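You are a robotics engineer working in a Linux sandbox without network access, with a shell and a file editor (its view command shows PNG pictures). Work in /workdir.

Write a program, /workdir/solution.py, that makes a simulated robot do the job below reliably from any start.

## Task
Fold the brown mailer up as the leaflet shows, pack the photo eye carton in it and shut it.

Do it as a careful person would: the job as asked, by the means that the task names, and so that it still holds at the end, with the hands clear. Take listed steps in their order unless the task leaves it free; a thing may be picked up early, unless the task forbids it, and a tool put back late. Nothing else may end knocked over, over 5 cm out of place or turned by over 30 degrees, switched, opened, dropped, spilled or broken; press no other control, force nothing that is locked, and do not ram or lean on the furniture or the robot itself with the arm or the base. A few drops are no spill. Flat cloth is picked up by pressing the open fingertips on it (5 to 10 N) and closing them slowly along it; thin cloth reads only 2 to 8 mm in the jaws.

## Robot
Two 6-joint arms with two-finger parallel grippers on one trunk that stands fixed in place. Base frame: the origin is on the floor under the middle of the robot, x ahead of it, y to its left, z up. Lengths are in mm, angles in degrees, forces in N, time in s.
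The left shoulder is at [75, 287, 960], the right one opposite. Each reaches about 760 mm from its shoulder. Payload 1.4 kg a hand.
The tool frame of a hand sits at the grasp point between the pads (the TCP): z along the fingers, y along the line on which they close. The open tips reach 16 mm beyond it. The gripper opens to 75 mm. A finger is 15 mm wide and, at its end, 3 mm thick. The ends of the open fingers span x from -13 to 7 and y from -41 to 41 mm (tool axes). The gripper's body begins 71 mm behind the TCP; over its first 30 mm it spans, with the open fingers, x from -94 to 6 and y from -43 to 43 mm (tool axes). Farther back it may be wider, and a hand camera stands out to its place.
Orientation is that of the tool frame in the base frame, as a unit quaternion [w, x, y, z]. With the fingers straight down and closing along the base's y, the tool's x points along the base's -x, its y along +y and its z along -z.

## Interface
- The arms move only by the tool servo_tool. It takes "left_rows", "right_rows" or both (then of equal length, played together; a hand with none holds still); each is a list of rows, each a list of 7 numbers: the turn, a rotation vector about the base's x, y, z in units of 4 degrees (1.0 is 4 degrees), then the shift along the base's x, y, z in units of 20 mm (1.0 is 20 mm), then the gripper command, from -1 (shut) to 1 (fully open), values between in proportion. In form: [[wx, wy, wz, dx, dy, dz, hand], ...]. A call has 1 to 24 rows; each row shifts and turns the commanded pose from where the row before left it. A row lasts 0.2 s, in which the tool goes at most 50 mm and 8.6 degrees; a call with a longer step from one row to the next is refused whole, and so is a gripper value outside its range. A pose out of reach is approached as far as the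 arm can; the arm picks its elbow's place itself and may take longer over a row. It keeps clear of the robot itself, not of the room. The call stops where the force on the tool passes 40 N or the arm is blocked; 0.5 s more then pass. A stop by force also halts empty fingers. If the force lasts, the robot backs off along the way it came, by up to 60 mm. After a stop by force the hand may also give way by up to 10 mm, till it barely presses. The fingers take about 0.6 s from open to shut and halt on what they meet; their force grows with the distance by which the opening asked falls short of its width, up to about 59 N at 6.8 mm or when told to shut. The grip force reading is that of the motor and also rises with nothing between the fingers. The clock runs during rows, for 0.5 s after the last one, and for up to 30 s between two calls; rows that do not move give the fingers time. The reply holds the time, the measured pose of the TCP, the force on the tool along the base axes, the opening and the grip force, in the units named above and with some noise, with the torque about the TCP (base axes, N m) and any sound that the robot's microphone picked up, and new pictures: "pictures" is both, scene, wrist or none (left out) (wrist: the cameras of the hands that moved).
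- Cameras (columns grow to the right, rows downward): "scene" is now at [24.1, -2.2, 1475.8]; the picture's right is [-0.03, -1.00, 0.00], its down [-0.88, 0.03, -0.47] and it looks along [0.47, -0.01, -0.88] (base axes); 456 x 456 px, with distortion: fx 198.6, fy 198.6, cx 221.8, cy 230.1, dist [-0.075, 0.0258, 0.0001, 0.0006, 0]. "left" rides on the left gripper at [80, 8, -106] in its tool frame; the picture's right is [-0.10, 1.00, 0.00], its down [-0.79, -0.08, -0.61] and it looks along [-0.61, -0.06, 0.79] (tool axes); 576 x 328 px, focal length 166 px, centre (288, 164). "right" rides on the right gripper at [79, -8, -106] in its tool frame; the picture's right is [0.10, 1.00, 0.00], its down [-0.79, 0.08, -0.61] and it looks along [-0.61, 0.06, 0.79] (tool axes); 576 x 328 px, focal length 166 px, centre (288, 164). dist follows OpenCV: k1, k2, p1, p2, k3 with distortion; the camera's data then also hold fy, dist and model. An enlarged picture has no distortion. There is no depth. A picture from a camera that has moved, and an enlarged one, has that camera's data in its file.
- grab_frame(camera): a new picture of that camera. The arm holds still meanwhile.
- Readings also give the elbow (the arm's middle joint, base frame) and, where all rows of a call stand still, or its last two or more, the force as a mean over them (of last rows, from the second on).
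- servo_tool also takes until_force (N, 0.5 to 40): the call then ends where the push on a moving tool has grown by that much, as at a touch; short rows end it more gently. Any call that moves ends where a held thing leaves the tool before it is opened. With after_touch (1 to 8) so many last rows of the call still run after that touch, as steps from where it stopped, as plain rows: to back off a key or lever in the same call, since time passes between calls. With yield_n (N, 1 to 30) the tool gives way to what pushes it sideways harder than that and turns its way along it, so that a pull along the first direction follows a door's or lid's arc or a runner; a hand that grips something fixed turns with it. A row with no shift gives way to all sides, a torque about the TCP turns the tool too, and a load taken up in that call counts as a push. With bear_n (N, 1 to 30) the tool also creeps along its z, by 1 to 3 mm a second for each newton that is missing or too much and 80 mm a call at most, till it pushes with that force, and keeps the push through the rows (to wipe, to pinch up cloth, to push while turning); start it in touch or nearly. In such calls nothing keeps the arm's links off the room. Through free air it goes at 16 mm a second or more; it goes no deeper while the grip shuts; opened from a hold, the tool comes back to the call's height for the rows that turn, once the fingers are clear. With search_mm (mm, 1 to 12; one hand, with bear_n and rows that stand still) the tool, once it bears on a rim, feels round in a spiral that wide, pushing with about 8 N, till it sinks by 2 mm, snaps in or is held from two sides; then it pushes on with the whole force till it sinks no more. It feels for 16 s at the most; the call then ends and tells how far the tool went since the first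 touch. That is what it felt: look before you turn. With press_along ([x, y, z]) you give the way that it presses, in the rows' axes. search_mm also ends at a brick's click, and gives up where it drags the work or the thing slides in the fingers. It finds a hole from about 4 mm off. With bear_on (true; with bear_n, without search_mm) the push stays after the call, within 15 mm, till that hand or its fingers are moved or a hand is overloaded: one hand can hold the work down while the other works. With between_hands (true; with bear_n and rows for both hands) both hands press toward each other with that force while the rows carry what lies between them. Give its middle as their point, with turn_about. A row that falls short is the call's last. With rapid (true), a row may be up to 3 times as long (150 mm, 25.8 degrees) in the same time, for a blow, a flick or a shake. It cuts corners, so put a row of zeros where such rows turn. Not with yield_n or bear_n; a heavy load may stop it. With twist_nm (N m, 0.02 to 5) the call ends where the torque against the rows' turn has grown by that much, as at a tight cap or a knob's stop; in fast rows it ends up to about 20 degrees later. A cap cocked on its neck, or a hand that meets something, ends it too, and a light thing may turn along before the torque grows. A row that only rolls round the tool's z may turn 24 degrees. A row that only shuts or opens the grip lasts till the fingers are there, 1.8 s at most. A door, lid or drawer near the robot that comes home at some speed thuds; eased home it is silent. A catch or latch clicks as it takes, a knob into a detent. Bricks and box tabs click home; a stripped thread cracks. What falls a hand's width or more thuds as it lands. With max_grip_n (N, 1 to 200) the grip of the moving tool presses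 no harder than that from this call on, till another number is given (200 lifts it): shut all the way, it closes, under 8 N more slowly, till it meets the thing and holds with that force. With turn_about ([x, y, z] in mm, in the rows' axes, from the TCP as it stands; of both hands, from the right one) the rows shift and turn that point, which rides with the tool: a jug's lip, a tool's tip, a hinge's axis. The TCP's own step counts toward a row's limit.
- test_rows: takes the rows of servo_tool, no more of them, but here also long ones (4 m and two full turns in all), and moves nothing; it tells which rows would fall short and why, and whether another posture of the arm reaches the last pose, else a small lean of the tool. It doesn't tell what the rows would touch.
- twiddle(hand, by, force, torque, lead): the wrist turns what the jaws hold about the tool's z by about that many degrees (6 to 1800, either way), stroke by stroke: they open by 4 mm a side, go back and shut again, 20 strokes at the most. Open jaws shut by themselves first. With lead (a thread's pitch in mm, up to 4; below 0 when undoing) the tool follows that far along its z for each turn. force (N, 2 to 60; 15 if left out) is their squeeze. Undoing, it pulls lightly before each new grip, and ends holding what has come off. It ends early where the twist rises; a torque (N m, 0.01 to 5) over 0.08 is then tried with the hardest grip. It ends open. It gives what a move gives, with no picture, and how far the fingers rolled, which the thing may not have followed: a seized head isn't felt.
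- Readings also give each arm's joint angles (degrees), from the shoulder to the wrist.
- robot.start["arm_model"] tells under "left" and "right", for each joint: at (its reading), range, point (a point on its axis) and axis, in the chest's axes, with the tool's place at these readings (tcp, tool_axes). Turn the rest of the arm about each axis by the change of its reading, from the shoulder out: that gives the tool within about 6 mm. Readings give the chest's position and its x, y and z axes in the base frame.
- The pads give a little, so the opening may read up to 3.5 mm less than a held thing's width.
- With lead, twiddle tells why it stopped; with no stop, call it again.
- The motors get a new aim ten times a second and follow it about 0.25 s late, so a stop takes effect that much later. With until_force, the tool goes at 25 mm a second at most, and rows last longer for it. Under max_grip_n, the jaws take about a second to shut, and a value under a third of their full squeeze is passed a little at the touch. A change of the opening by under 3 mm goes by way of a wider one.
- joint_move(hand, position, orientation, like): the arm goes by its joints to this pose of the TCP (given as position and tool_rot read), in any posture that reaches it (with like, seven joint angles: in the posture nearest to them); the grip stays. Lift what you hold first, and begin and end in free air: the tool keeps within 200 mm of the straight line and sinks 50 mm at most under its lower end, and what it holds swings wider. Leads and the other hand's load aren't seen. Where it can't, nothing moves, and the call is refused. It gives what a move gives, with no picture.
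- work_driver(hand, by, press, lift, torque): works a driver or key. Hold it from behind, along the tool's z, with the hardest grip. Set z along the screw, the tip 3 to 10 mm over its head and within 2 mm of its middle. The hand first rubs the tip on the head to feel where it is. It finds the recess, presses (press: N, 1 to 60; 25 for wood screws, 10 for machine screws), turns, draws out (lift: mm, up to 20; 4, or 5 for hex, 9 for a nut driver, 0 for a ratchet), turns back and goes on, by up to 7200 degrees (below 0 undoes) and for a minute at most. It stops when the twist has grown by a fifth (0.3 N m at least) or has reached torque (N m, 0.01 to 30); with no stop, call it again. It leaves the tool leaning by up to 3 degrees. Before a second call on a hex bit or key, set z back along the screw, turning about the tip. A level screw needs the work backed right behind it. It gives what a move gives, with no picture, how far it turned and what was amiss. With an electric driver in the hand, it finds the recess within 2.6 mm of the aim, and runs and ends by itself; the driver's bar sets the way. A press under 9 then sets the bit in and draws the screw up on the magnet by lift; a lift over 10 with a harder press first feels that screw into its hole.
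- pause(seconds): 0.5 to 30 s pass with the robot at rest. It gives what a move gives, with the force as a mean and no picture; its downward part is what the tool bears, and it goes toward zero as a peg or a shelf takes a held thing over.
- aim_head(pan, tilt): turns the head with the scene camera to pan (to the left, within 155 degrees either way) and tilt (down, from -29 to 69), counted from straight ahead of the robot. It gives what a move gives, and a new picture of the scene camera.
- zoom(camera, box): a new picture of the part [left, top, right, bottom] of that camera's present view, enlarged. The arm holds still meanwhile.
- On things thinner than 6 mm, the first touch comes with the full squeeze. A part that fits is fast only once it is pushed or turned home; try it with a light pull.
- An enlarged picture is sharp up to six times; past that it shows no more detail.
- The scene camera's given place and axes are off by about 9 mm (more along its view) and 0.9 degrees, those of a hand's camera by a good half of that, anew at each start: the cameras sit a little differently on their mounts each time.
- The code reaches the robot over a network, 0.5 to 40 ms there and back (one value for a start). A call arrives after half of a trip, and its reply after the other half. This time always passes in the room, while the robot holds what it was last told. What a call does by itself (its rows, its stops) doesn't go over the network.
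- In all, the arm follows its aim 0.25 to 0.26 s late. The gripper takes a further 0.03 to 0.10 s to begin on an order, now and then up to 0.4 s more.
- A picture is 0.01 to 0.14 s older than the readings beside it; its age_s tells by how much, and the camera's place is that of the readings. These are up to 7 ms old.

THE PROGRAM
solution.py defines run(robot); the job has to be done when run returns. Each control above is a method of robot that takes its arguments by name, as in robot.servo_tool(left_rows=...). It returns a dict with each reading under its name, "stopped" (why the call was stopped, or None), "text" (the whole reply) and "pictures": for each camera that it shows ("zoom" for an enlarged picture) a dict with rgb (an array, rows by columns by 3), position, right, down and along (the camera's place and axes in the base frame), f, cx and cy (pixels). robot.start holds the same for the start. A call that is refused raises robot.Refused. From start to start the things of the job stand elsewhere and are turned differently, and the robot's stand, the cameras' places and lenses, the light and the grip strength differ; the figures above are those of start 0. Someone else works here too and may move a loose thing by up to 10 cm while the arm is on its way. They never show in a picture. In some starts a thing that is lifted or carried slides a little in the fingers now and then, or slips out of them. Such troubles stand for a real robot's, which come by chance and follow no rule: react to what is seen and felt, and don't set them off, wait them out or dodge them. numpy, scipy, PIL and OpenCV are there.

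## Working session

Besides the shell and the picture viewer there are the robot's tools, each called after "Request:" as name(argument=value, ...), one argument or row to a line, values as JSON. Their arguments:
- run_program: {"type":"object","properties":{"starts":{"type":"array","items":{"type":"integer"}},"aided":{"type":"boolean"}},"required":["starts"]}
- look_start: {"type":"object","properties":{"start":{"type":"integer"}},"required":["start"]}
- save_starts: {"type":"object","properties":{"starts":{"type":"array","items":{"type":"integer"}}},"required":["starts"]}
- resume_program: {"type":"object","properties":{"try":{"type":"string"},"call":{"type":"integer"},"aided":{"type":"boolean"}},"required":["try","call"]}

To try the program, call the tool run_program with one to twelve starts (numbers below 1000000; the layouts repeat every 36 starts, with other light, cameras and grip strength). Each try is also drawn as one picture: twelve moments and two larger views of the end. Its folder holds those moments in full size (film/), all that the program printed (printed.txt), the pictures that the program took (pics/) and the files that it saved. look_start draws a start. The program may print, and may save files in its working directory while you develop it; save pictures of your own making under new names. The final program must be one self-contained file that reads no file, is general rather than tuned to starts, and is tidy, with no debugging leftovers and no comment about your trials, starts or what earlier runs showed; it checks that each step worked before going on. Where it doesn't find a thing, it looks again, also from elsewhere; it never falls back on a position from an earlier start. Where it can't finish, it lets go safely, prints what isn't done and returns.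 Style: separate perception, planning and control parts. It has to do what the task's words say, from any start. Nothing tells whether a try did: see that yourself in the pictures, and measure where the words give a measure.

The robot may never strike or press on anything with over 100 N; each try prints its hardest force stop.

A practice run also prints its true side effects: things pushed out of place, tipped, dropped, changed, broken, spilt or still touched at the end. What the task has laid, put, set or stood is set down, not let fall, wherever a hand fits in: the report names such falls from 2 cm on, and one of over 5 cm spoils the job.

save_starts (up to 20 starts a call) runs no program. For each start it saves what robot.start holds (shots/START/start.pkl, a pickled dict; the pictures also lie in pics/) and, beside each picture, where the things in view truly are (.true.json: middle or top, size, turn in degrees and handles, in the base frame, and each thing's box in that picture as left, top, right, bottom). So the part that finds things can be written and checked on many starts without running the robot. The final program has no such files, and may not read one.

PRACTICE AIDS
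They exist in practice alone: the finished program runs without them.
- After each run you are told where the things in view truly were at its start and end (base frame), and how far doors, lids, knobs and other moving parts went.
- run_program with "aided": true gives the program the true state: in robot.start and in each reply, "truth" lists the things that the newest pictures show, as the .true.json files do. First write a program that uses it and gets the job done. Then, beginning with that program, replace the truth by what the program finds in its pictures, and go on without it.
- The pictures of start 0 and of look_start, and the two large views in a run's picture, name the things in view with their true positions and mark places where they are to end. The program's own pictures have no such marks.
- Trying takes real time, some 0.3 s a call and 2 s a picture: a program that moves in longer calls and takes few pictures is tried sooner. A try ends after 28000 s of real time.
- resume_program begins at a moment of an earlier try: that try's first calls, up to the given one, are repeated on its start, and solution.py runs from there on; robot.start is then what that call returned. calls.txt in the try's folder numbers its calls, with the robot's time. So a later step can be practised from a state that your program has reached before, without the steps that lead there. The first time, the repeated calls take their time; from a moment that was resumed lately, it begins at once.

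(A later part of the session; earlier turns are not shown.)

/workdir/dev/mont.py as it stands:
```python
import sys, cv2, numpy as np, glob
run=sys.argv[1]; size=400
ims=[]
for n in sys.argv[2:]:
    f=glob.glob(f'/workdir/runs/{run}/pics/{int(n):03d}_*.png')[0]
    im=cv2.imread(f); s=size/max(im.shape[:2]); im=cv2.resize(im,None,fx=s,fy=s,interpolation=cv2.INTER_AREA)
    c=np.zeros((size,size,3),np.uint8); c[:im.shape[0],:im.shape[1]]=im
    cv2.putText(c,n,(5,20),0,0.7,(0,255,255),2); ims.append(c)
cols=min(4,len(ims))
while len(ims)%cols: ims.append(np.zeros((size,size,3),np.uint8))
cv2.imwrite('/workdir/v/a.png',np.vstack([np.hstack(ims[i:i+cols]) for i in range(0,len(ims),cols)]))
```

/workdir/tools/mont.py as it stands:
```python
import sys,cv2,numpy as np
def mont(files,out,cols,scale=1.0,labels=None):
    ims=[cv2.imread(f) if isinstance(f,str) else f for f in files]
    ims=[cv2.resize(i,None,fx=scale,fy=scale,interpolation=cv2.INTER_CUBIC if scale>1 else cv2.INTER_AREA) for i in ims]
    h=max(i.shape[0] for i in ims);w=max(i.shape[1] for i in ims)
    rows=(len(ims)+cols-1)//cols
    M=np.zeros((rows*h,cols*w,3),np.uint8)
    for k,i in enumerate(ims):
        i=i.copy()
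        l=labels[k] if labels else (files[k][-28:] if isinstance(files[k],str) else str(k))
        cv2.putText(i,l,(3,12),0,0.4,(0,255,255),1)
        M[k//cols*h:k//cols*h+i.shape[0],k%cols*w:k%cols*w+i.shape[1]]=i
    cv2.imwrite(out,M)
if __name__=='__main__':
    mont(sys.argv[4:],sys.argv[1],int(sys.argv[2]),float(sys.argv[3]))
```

```bash
cd /workdir && sed -n 1,135p src/e_strokes.py
```

```text
# ---------------------------------------------------------------------- planning: the strokes
# Strokes are written in the mailer's frame as for the right hand. The left hand plays them
# mirrored, so that x points to each hand's own side. A lean is the tool's tilt toward x, its
# tilt toward y and the heading of its own x.

Goal = namedtuple('Goal', 'tip rot opening force')
Stroke = namedtuple('Stroke', 'paths speed spin settle track', defaults=(20, 6, None, None))
Grip = namedtuple('Grip', 'x y slant side')   # a pinch on the front wall
SCOOP_GRIP = Grip(62, -82, 15, -1)
HOLD_GRIP = {'left': Grip(48, -82, 36, 1), 'right': Grip(62, -82, 36, 1)}
LID_HINGE = vec(12, 55.3, 54.4)
TUCK_SLANT = 33


def stroke(hand, *goals, **manner):
    return Stroke({hand: goals}, **manner)


def load(force=(0, 0, 0), moment=(0, 0, 0), arm=(0, 0, 0)):
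    return np.r_[force, moment + np.cross(arm, force)].astype(float)


def leaning(toward_x, toward_y, heading):
    back = unit(vec(sin(toward_x) / cos(toward_x), sin(toward_y) / cos(toward_y), 1))
    tilt = turn(unit(np.cross(EZ, back)), np.degrees(np.arccos(min(back[2], 1))))
    return tilt @ axes(-EZ, vec(cos(heading), sin(heading), 0))


def at(tip, lean, opening=0, force=(0, 0, 0)):
    return Goal(vec(*tip), leaning(*lean), opening, load(force))


def on_panel(name, angles, spot):
    rot, shift = panel_poses(angles)[name]
    return shift + rot @ vec(*spot)


def pinch(name, angles, spot, slant, side, opening=0):
    """The fingers on both faces of a panel, slanting away from its outward direction."""
    rot, shift = panel_poses(angles)[name]
    outward = vec(*PANELS[name].outward, 0)
    along = np.cross(EZ, outward)
    back, across = outward * cos(slant) + along * sin(slant), along * cos(slant) - outward * sin(slant)
    return Goal(shift + rot @ vec(*spot, 0), rot @ axes(-back, across * side), opening, NO_FORCE)


def moved(goal, *shift):
    return goal._replace(tip=goal.tip + vec(*shift))


def drawn_back(goal, distance):
    return goal._replace(tip=goal.tip - goal.rot[:, 2] * distance)


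def partway(start, end, share):
    return Goal(start.tip + (end.tip - start.tip) * share, blend(start.rot, end.rot, share),
                start.opening + (end.opening - start.opening) * share, start.force + (end.force - start.force) * share)


def swung(goal, rot, pivot):
    return goal._replace(tip=pivot + rot @ (goal.tip - pivot), rot=rot @ goal.rot)


def mirror(goal):
    flip = vec(-1, 1, 1)
    return Goal(flip * goal.tip, flip[:, None] * goal.rot * vec(1, -1, 1), goal.opening, goal.force * np.r_[flip, -flip])


def to_world(goal, place, hand):
    goal = goal if hand == 'right' else mirror(goal)
    return Goal(place.world(goal.tip), place.rot @ goal.rot, goal.opening, (goal.force.reshape(2, 3) @ place.rot.T).ravel())


def to_own(goal, place, hand):
    goal = Goal(place.local(goal.tip), place.rot.T @ goal.rot, goal.opening, (goal.force.reshape(2, 3) @ place.rot).ravel())
    return goal if hand == 'right' else mirror(goal)


def placed(strokes, place):
    for item in strokes:
        yield item._replace(paths={hand: [to_world(goal, place, hand) for goal in goals]
                                   for hand, goals in item.paths.items()})


def hand_gap(goal, points):
    """About how far each point is from the fingers, the gripper's body and the camera."""
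    x, y, z = ((points - goal.tip) @ goal.rot).T
    depth, aside = -z, np.abs(y) - goal.opening / 2
    finger = np.max([-depth, depth - 90, x - 7, 0.71 * (-x - 8 - depth), -aside, 0.95 * (aside - 3 - 0.32 * depth)], 0)
    body = np.max([85 - depth, depth - 190, x - 7, -x - 94, np.abs(y) - 48], 0)
    camera = np.max([np.abs(depth - 130) - 18, -x, x - 100, np.abs(y) - 22], 0)
    return np.min([finger, body, camera], 0)


def hold_down(hand, spot, lean, force=18, height=80):
    yield stroke(hand, at((*spot, height), lean), at((*spot, 14), lean), speed=25, settle=2)
    yield stroke(hand, at((*spot, 2), lean), speed=6)
    yield stroke(hand, at((*spot, 2), lean, 0, (0, 0, -force)))


def let_up(hand, spot, lean):
    yield stroke(hand, at((*spot, 2), lean), at((*spot, 12), lean))


def front_grip(grip, angle, down=0, opening=0, back=0):
    goal = pinch('front', {'front': angle}, (grip.x, grip.y - back), grip.slant, grip.side, opening)
    return goal._replace(force=load((0, 0, -down)))


def take_front(hand, grip, angle):
    yield stroke(hand, front_grip(grip, angle, 0, 40, 60), front_grip(grip, angle, 0, 40, 40), settle=2)
    yield stroke(hand, front_grip(grip, angle, 0, 40), speed=10)
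    yield stroke(hand, front_grip(grip, angle))


def pinch_anew(hand, grip, angle):
    """Loosen the pinch for a moment, so that a mailer that has turned in the fingers lies flat again."""
    yield stroke(hand, front_grip(grip, angle), *[front_grip(grip, angle, 0, 12)] * 3)
    yield stroke(hand, *[front_grip(grip, angle)] * 3)
    yield stroke(hand, front_grip(grip, angle - 1, 8))


def leave_front(hand, grip, angle=90):
    yield stroke(hand, front_grip(grip, angle), front_grip(grip, angle, 0, 24))
    above = front_grip(grip, angle, 0, 24, 45)
    yield stroke(hand, above, moved(above, 30, 0, 20))


def carry(hand, hold, route):
    """Slide the mailer by its front wall; these strokes are in the base frame."""
    yield stroke(hand, *[to_world(moved(hold, 0, 0, 4), place, hand) for place in route], speed=8, spin=3)
    yield stroke(hand, to_world(hold._replace(force=load(-6 * EZ)), route[-1], hand), speed=3)
```

```bash
cd /workdir && sed -n 225,411p src/e_strokes.py; ls runs/134_start20/pics/*.png | xargs -n1 basename | sed 's/_zoom.png//' | tr '\n' ' '
```

```text
def crush_wall(hand, wall, tip, presses, meanwhile=()):
    """Press a wall that lies over the floor nearly flat, so that it will spring back to upright."""
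    way, (first, second) = PANELS[wall].outward[1], WALL_LEANS[wall]
    arm = tip[1] * way - 56.5, tip[2] - HALF
    radius = np.hypot(*arm)

    def press(angle, force, lean=second, inward=0.2):
        spot = tip[0], way * (56.5 + radius * cos(angle)), HALF + radius * sin(angle)
        return at(spot, lean, 0, (0, -way * force * inward, -force))

    yield stroke(hand, press(bearing(arm) + 4, 8, first, 0.15), speed=5)
    yield from meanwhile
    yield stroke(hand, press(138, 12, first), press(141, 14), speed=5, spin=3)
    yield stroke(hand, *[press(*row) for row in presses], speed=5)
    yield stroke(hand, press(143, 8, inward=0.1), press(138, 7, first, 0.1), speed=5, spin=3)


def crush_back(grip, tip):
    """The right hand makes room while the back wall is crushed, and holds again as it comes up."""
    def away(grip):
        off = front_grip(grip, 48, 0, 30, 34)
        return front_grip(grip, 48, 0, 30, -2), off, moved(off, 110, 25, 20)

    yield stroke('right', against_holder(grip, [(behind_back(134, 47, (18, 22, -35), 185), 48)]).paths['right'][0])
    yield from crush_wall('left', 'back', tip, [(147, 20), (160, 32), (160, 32)], [stroke('right', *away(grip))])
    grip = SCOOP_GRIP
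    yield stroke('right', *away(grip)[::-1], speed=15)
    yield stroke('right', front_grip(grip, 48))
    yield stroke('right', front_grip(grip, 48, 6))
    rows = ((130, 47, (18, 22, -35), 90, 48), (118, 48, (24, 26, -40), 60, 55), (104, 50, (28, 28, -55), 30, 70),
            (90, 56, (33, 22, -72), 0, 85), (76, 60, (36, 22, -80), 0, 92))
    yield against_holder(grip, [(behind_back(*row[:4]), row[4]) for row in rows])
    yield stroke('left', at((160, 95, 80), (30, 15, -80)), at((150, 5, 125), (20, 0, -70)))


def before_front(angle, force=0.0, radius=46, gap=5):
    tip = on_panel('front', {'front': angle}, (80, -56.5 - radius, -gap))
    return at(tip, WALL_LEANS['front'][0], 0, (0, force * sin(angle), force * cos(angle)))


def push_front_over(grip):
    yield stroke('right', front_grip(grip, 100, 6), spin=5)
    yield stroke('right', front_grip(grip, 60, 4))
    yield stroke('left', at((100, 12, 100), FLOOR_HOLD[1]))
    yield from hold_down('left', *FLOOR_HOLD, force=30, height=65)
    yield stroke('right', front_grip(grip, 58), front_grip(grip, 58, 0, 20), front_grip(grip, 58, 0, 20, 45))
    yield stroke('right', before_front(58, 0, 85, 25), before_front(58, 0, 45, 20), speed=15, settle=1.5)
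    yield stroke('right', before_front(75, 1), before_front(100, 2), track=8)
    yield stroke('right', before_front(120, 3), before_front(133, 3.5, gap=3), track=6)


def crush_front(tip):
    yield from crush_wall('right', 'front', tip, [(146, 18)])
    yield stroke('right', before_front(120, 1), before_front(100), before_front(88, gap=12),
                 before_front(88, 0, 80, 12), speed=8)
    yield from let_up('left', *FLOOR_HOLD)
    yield stroke('left', at((60, 0, 75), FLOOR_HOLD[1]), at((150, 0, 90), FLOOR_HOLD[1]))


BEHIND, BEFORE, BESIDE = (42, 0, -80), (27, 8, 10), (38, 0, 0)


def fold_ears(hand, front_ear=-10, height=25):
    """Bend each ear in with a fingertip, then push both far in with the open fingers."""
    def ear(way, angle, lean, radius=42, gap=9):
        return at((90 + radius * cos(angle) + gap * sin(angle),
                   way * (56.5 - radius * sin(angle) + gap * cos(angle)), height), lean)

    def both(x, opening, force=0.0):
        return at((x, 0, height), BESIDE, opening, (-force, 0, 0.2 * force))

    yield stroke(hand, at((175, 50, 70), BEHIND), at((170, 105, 40), BEHIND), at((133, 105, height), BEHIND),
                 speed=25, settle=2.5)
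    yield stroke(hand, *[ear(1, a, BEHIND, r) for a, r in ((0, 44), (30, 42), (60, 40), (85, 38))], speed=8)
    start = min(front_ear, -5) - 18
    first = ear(-1, start, BEFORE, 48, 11)
    yield stroke(hand, at((150, 0, height + 15), BEHIND), at((150, -45, 64), BEFORE), moved(first, 8, 0, 36), first)
    sweep = (start / 2, 45, 7), (0, 44, 6), (30, 42, 7), (60, 40, 9), (85, 38, 11)
    yield stroke(hand, *[ear(-1, a, BEFORE, r, gap) for a, r, gap in sweep], speed=8)
    yield stroke(hand, both(155, 0), both(155, 75), settle=2)
    yield stroke(hand, both(125, 75, 1.5), both(103, 62, 4.5), speed=7)
    yield stroke(hand, both(85, 68, 4), both(66, 75, 2.5), speed=7)
    yield stroke(hand, both(100, 66), both(135, 66), speed=10)
    yield stroke(hand, at((255, 30, 110), (30, 10, -90)), speed=25)


def roll_box(holder, grip, top=52):
    """Break the crease of the far side wall by rolling the box onto it."""
    pivot = vec(-93, 0, HALF)

    def rolled(angle):
        goal = swung(front_grip(grip, 90), turn(EY, -angle), pivot)
        return goal._replace(force=load(-EZ, -110 * EY, pivot - goal.tip))

    yield stroke(holder, *[rolled(top * s) for s in (0.1, 0.25, 0.5, 0.75, 1)], speed=10)
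    yield stroke(holder, *[rolled(top * s) for s in (0.75, 0.5, 0.25)], front_grip(grip, 90, 2), speed=12)
    yield from pinch_anew(holder, grip, 88)


def raise_side(hand):
    def behind(angle, lean, y=8, radius=94):
        return at((93 + radius * cos(angle) + 5 * sin(angle), y, HALF + radius * sin(angle) - 5 * cos(angle)), lean)

    under = 45, 10, -98
    yield stroke(hand, at((228, 8, 80), under), at((218, 8, 15), under), settle=2.5)
    yield stroke(hand, at((186, 8, 20), under), at((180, 8, 40), under), speed=10)
    yield stroke(hand, behind(38, under, radius=90), behind(55, (43, 8, -98)), behind(75, (35, 2, -96)),
                 behind(90, (22, -5, -95), 0), speed=10)


def by_finger(tip, lean, opening=75, finger=-1):
    """The goal at which one of the open fingers has its tip here."""
    goal = at(tip, lean, opening)
    return moved(goal, *(finger * goal.rot[:, 1] * opening / 2))


def stand_lid_up(hand):
    """One finger keeps the side wall up while the other pulls the lid forward, which lowers the back ear."""
    def way(*rows):
        return [by_finger((x, y, 95), lean, opening) for x, y, lean, opening in rows]

    yield stroke(hand, *way((97, 30, (26, 0, -90), 20), (98, 40, (32, 0, -60), 75), (100, 40, (36, 0, -30), 75),
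                            (101, 36, (38, 0, -5), 75)), speed=15)
    yield stroke(hand, *way((101, -32, (38, 0, -5), 75)), speed=10)
    yield stroke(hand, *way((101, 18, (38, 0, -5), 75), (100, 15, (36, 0, -30), 75), (100, -15, (36, -5, -40), 75),
                            (98, -15, (30, -10, -75), 30), (97, -16, (22, -14, -92), 0)), speed=15)


def astride(x, z, opening, down=0.0, inward=0.0, tilt=0, y=-6):
    """The fingers on both sides of a side wall, the inner one at x."""
    return at((x + opening / 2, y, z), (tilt, -17, -90), opening, (-inward, 0, -down))


def bend_side_in(hand):
    """Push the inner wall over the ears, and get astride it."""
    def over(angle, lean):
        return at((93 - 36 * sin(angle) + 5 * cos(angle), -16, 54.5 + 36 * cos(angle) + 5 * sin(angle)), lean)

    yield stroke(hand, over(25, (15, -15, -92)), over(50, (8, -17, -90)), over(70, (0, -17, -90)), speed=8)
    yield stroke(hand, astride(57, 68, 46, 2, 2, y=-12), astride(49, 58, 56, 2, y=-10), speed=6)


def regain_side(hand):
    """Raise a side wall that has sprung open again, and get astride it."""
    def outside(angle, tilt, opening=60):
        return by_finger(on_panel('right outer', {'right outer': angle}, (131, -12, -4)), (tilt, -17, -90), opening, 1)

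    start = outside(48, 45)
    yield stroke(hand, moved(start, 70, 0, 70), moved(start, 25, 0, 0), speed=25, settle=2)
    yield stroke(hand, start, outside(72, 42), outside(90, 35), outside(90, 15, 55), speed=7)


def roll_side_in(hand):
    """Push the inner wall down while the outer finger keeps the outer wall up."""
    yield stroke(hand, astride(47, 47, 56, 2, y=-8), astride(50, 38, 48, 2), astride(56, 28, 41, 1.5, tilt=-2), speed=5)
    yield stroke(hand, astride(65, 20, 33, 1, tilt=-4), speed=4)


def squeeze_side(hand, height):
    """Pinch the foot of the double wall while rising, so that its tabs ride over the floor to their slots."""
    rows = (72, 1, 26), (79, 2, 19), (85.5, 3, 12), (86.5, 3, 8), (86.5, 3, 8)
    yield stroke(hand, *[astride(x, height + rise, opening, -1, tilt=-5) for x, rise, opening in rows], speed=2)


def rub_side_down(hand, grip, height):
    """Slide down the double wall, first pinching it and then pressing it outward, to draw the tabs into the slots."""
    rows = (0, 8, 8, 2), (4, 8, 18, 4), (7, 8, 27, 6), (7, 8, 14, 6), (7, 12, 14, 6), (14, 12, 12, 6), (14, 12, 2, 0)
    goals = [astride(86.5, max(height - sink, 5), opening, down, -out, -5) for sink, opening, down, out in rows]
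    yield against_holder(grip, [(goal, 87) for goal in goals], hand, speed=4)
    yield stroke(hand, astride(78, 12, 24, tilt=-4), astride(74, 21, 26, tilt=-4), speed=4)


def leave_side(hand, height=20):
    opening = 35 if height < 40 else 60
    yield stroke(hand, astride(89.5 - opening / 2, height, opening), astride(89.5 - opening / 2, 90, opening),
                 at((200, -10, 125), (20, -10, -85), opening))


def press_side_top(hand, force=14):
    yield stroke(hand, at((200, -10, 125), (20, -10, -85)), astride(85.5, 90, 0), astride(85.5, 68, 0), settle=1)
    yield stroke(hand, astride(85.5, 57, 0), speed=4)
    yield stroke(hand, astride(85.5, 56, 0, force, 2))
    yield stroke(hand, astride(85.5, 57, 0), astride(85.5, 90, 0), at((200, -10, 125), (20, -10, -85)), speed=15)


000_left.png 000_right.png 000_scene.png 002 003 004 005 006 010_left.png 013_left.png 017_left.png 022_left.png 025_left.png 029_left.png 033 037_right.png 040_right.png 044_right.png 049_right.png 052_right.png 056_right.png 060 061 065 074 075 078_left.png 082_left.png 085_left.png 089 092_right.png 096_right.png 099_right.png 103 119 124 137 157 190 201 202 210 214 230 237 256 260 268 272 291 298 313 318 319 320 321 329 332 352 357 361 362 363 365_right.png 368 369 371_right.png 375 376 383 384 385 386 387 389_right.png 392 393 396_right.png 399 400 402_right.png 405 406 408_right.png 417 418 420_right.png 429 440 441 442 452 453 464 474 478 486 487 501 512 528 593 
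```

```bash
cd /workdir && python3 dev/mont.py 134_start20 298 313 319 332 352 357 362 365 371 376 384 389 396 402 408 420
```

```text
(no output)
```

View /workdir/v/a.png

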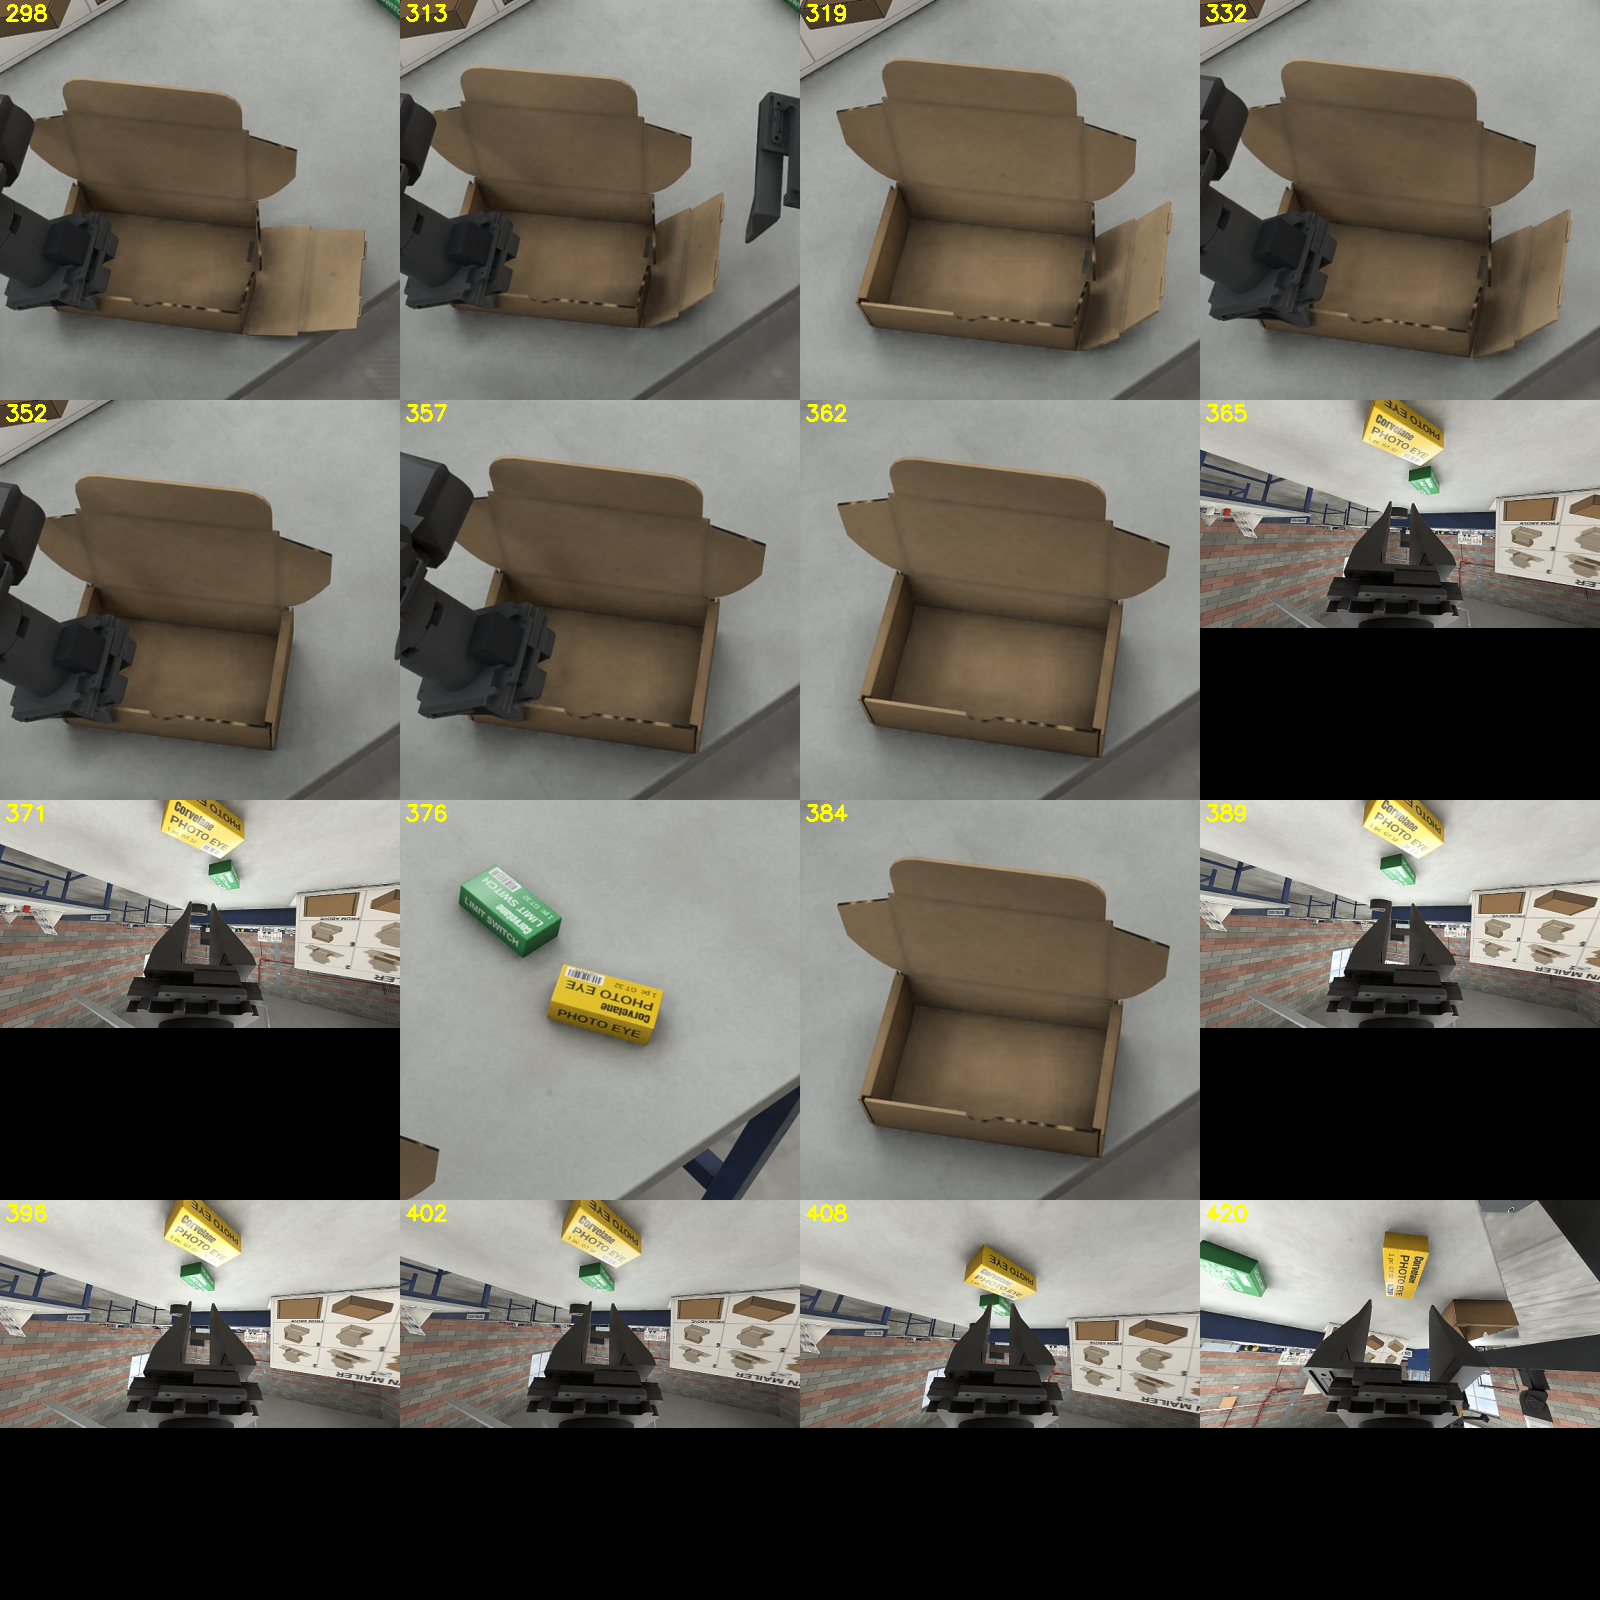

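```bash
cd /workdir && sed -n '/^def find_carton/,$p' src/d_see.py; grep -n "yellow" src/d_see.py | head; sed -n '/def spare_spot/,$p' src/f_places.py
```

```text
def find_carton(view, mask, floor=0.0, last=None):
    """The carton whose colour is marked, and by how many mm its outline misses that of the colour."""
    scale = (view.position[2] - TABLE) / view.focal[0]
    labels, count = ndimage.label(grown(mask, 2 * int(9 / scale) + 1))
    areas = ndimage.sum(mask, labels, range(count + 1))
    if areas.max() * scale**2 < 250:
        return None, np.inf
    spots = np.argwhere(mask & (labels == areas.argmax()))[:, ::-1].astype(float)
    (x, y), _, yaw = cv2.minAreaRect(view.ground(spots, TABLE + floor + 17)[:, :2].astype(np.float32))
    ways = np.array([cos(np.arange(0, 360, 10)), sin(np.arange(0, 360, 10))])
    extents = (spots @ ways).max(0) + 0.8
    # Where the colour ends at card, at a hand or at the picture's rim, the carton may go on unseen.
    cover = grown(shrunk(view.brown, 5) | view.hidden, 2 * int(12 / scale) + 1)
    cuts = spots[cover[tuple(spots[:, ::-1].astype(int).T)] | ~view.inside(spots)]
    cut = (cuts @ ways).max(0, initial=-np.inf) > extents - 6 / scale

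    def misfit(values, size):
        excess = ((view.pixels(Carton(Place(*values), size, floor).corners()) @ ways).max(0) - extents) * scale
        return np.where(cut & (excess > 0), np.tanh(excess / 10), excess)

    guesses = [(last.place.values(), last.size, -1.2)] if last else []
    for (size, doubt), twist in product(zip(Carton.SIZES, (0, 2)), (0, 45, 90, 135)):
        values = least_squares(misfit, (x, y, yaw + twist), loss='soft_l1', args=[size]).x
        guesses.append((values, size, doubt + (abs(wrap(values[2] - last.place.yaw, 180)) / 60 if last else 0)))
    return min(((Carton(Place(*values), size, floor), np.sqrt(np.mean(misfit(values, size) ** 2)) + doubt)
                for values, size, doubt in guesses), key=lambda fit: fit[1])
30:        self.yellow = shrunk((self.strength > 0.42) & (hue > 0.68) & (hue < 1.15), 2)
32:        self.glaring_yellow = ndimage.binary_propagation(self.yellow, mask=self.yellow | pale)
35:                      & (self.light > 0.12) & ~grown(self.yellow, 5))
139:    drop[sample(grown(~grown(view.brown, 5) | view.yellow, 9), line[:, 2:-2]) > 0.1] = 0
185:    plain = sample(~(view.brown | view.hidden | grown(view.yellow, 15)), pixels) * view.inside(pixels)
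260:    return view.brown * 1.0 - ~(view.brown | view.hidden | grown(view.yellow, 15))
308:    covered = grown(view.brown | view.yellow | shrunk(view.hidden, 25), 7)
    def spare_spot(self, carton, mailer, workroom=(), reach=560, clear=20):
        """The nearest place for the carton that is clear of the mailer and of the work, and easy to reach."""
        def merit(place):
            trial = carton._replace(place=place)
            corners = trial.corners()
            room = min((trial.gap(balls[:, :3]) - balls[:, 3]).min() + 15, self.room(corners).min(),
                       1.5 * self.edge.beyond(corners).min() - 15)
            beyond = np.linalg.norm((place.origin - shoulder) * LEVEL) - reach
            return (20 * min(room - 30, 0) - np.linalg.norm(place.origin - carton.place.origin) - 3 * max(beyond, 0)
                    - 0.3 * abs(wrap(outward - place.yaw, 180)))

        balls = np.array([*workroom, *[(*point, clear) for point in mailer.points(GRID[::7])]])
        shoulder = self.arms['right'].shoulder
        outward = bearing(carton.place.origin - shoulder)
        yaws = carton.place.yaw + np.clip(wrap(outward - carton.place.yaw, 180), -50, 50) * vec(1, 0.5, 0)
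        return max((Place(*(carton.place.origin[:2] + shift), yaw)
                    for shift in product(range(-200, 201, 20), repeat=2) for yaw in yaws), key=merit)

    def loaded_margin(self, goal, points):
        """The margin of the right arm where it also has to stay off these points and the table."""
        centres, radii, _ = self.balls('right', goal)
        gaps = np.minimum(cdist(centres, points).min(1), centres[:, 2] - TABLE + 8) - radii
        elbow = self.arms['right'].readings(goal.tip, goal.rot)[0][2]
        return min(self.margin('right', goal), gaps.min() / 12, (elbow - 38) / 12,
                   hand_gap(goal, points[points[:, 2] > TABLE + 5]).min() / 5)

    def transfer(self, carton, mailer):
        """The goals at which the carton is gripped and set down in the tray, and their margin."""
        def goals(option):
            flip, tilt, shift, end, roll = option
            rot = turn(EZ, flip) @ leaning(tilt, 0, 0)
            hold = vec(shift, 0, max(carton.size[2] - 18, 8))
            grip = Goal(carton.place.world(hold), carton.place.rot @ rot, min(carton.size[1] + 24, 75), NO_FORCE)
            packed = Place(*mailer.place.world((12, roll / 3, 0))[:2], mailer.place.yaw + end + flip)
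            drop = Goal(packed.world(hold + 3.5 * EZ), packed.rot @ rot, carton.size[1] + 10, NO_FORCE)
            return grip, swung(drop, turn(mailer.place.rot[:, 0], roll), mailer.place.world((0, -carton.size[1] / 2, 3)))

        def margin(option, check):
            share, height = check
            goal = raised(partway(*goals(option), share), height)
            return self.loaded_margin(goal, card) if share in (0, 1) else self.margin('right', goal)

        card = mailer.points()
        options = [(0.8, roll / 60 + abs(tilt) / 300 + abs(shift) / 60
                    + abs(wrap(mailer.place.yaw + end + flip - carton.place.yaw)) / 600, (flip, tilt, shift, end, roll))
                   for flip, tilt, shift, end, roll in product((0, 180), range(-42, 43, 6), (0, -18, 18), (0, 180), (3, 6, 9))]
        option, least = best_option(options, [*product((0, 1), (0, 30, 60)), *product((0.25, 0.5, 0.75), [40])], margin)
        return *goals(option), least

    def carrying(self, grip, drop, mailer):
        """The goal by which the carton comes to the side of the tray, and the margin of that way."""
        def way(spot):
            own = to_own(drop, mailer.place, 'right')
            goals = moved(own, *spot, 40), way_into_tray(own)[0]
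            return [raised(grip, 35)] + [to_world(goal, mailer.place, 'right') for goal in goals]

        def margin(spot, check):
            goal = partway(*way(spot)[check[0]:check[0] + 2], check[1])
            return min(self.loaded_margin(goal, card), (cdist([goal.tip], card).min() - 50) / 12)

        card = mailer.points()
        vias = {spot: way(spot)[1] for spot in product((180, 210, 240, 270, 300), (-70, -25, 20, 60, 100, 140))}
        options = [(1.5, np.linalg.norm(via.tip - grip.tip) / 500 + max(40 - self.edge.beyond(via.tip), 0) / 100, spot)
                   for spot, via in vias.items()]
        spot, least = best_option(options, product((0, 1), np.arange(1, 9) / 8), margin)
        return vias[spot], least
```

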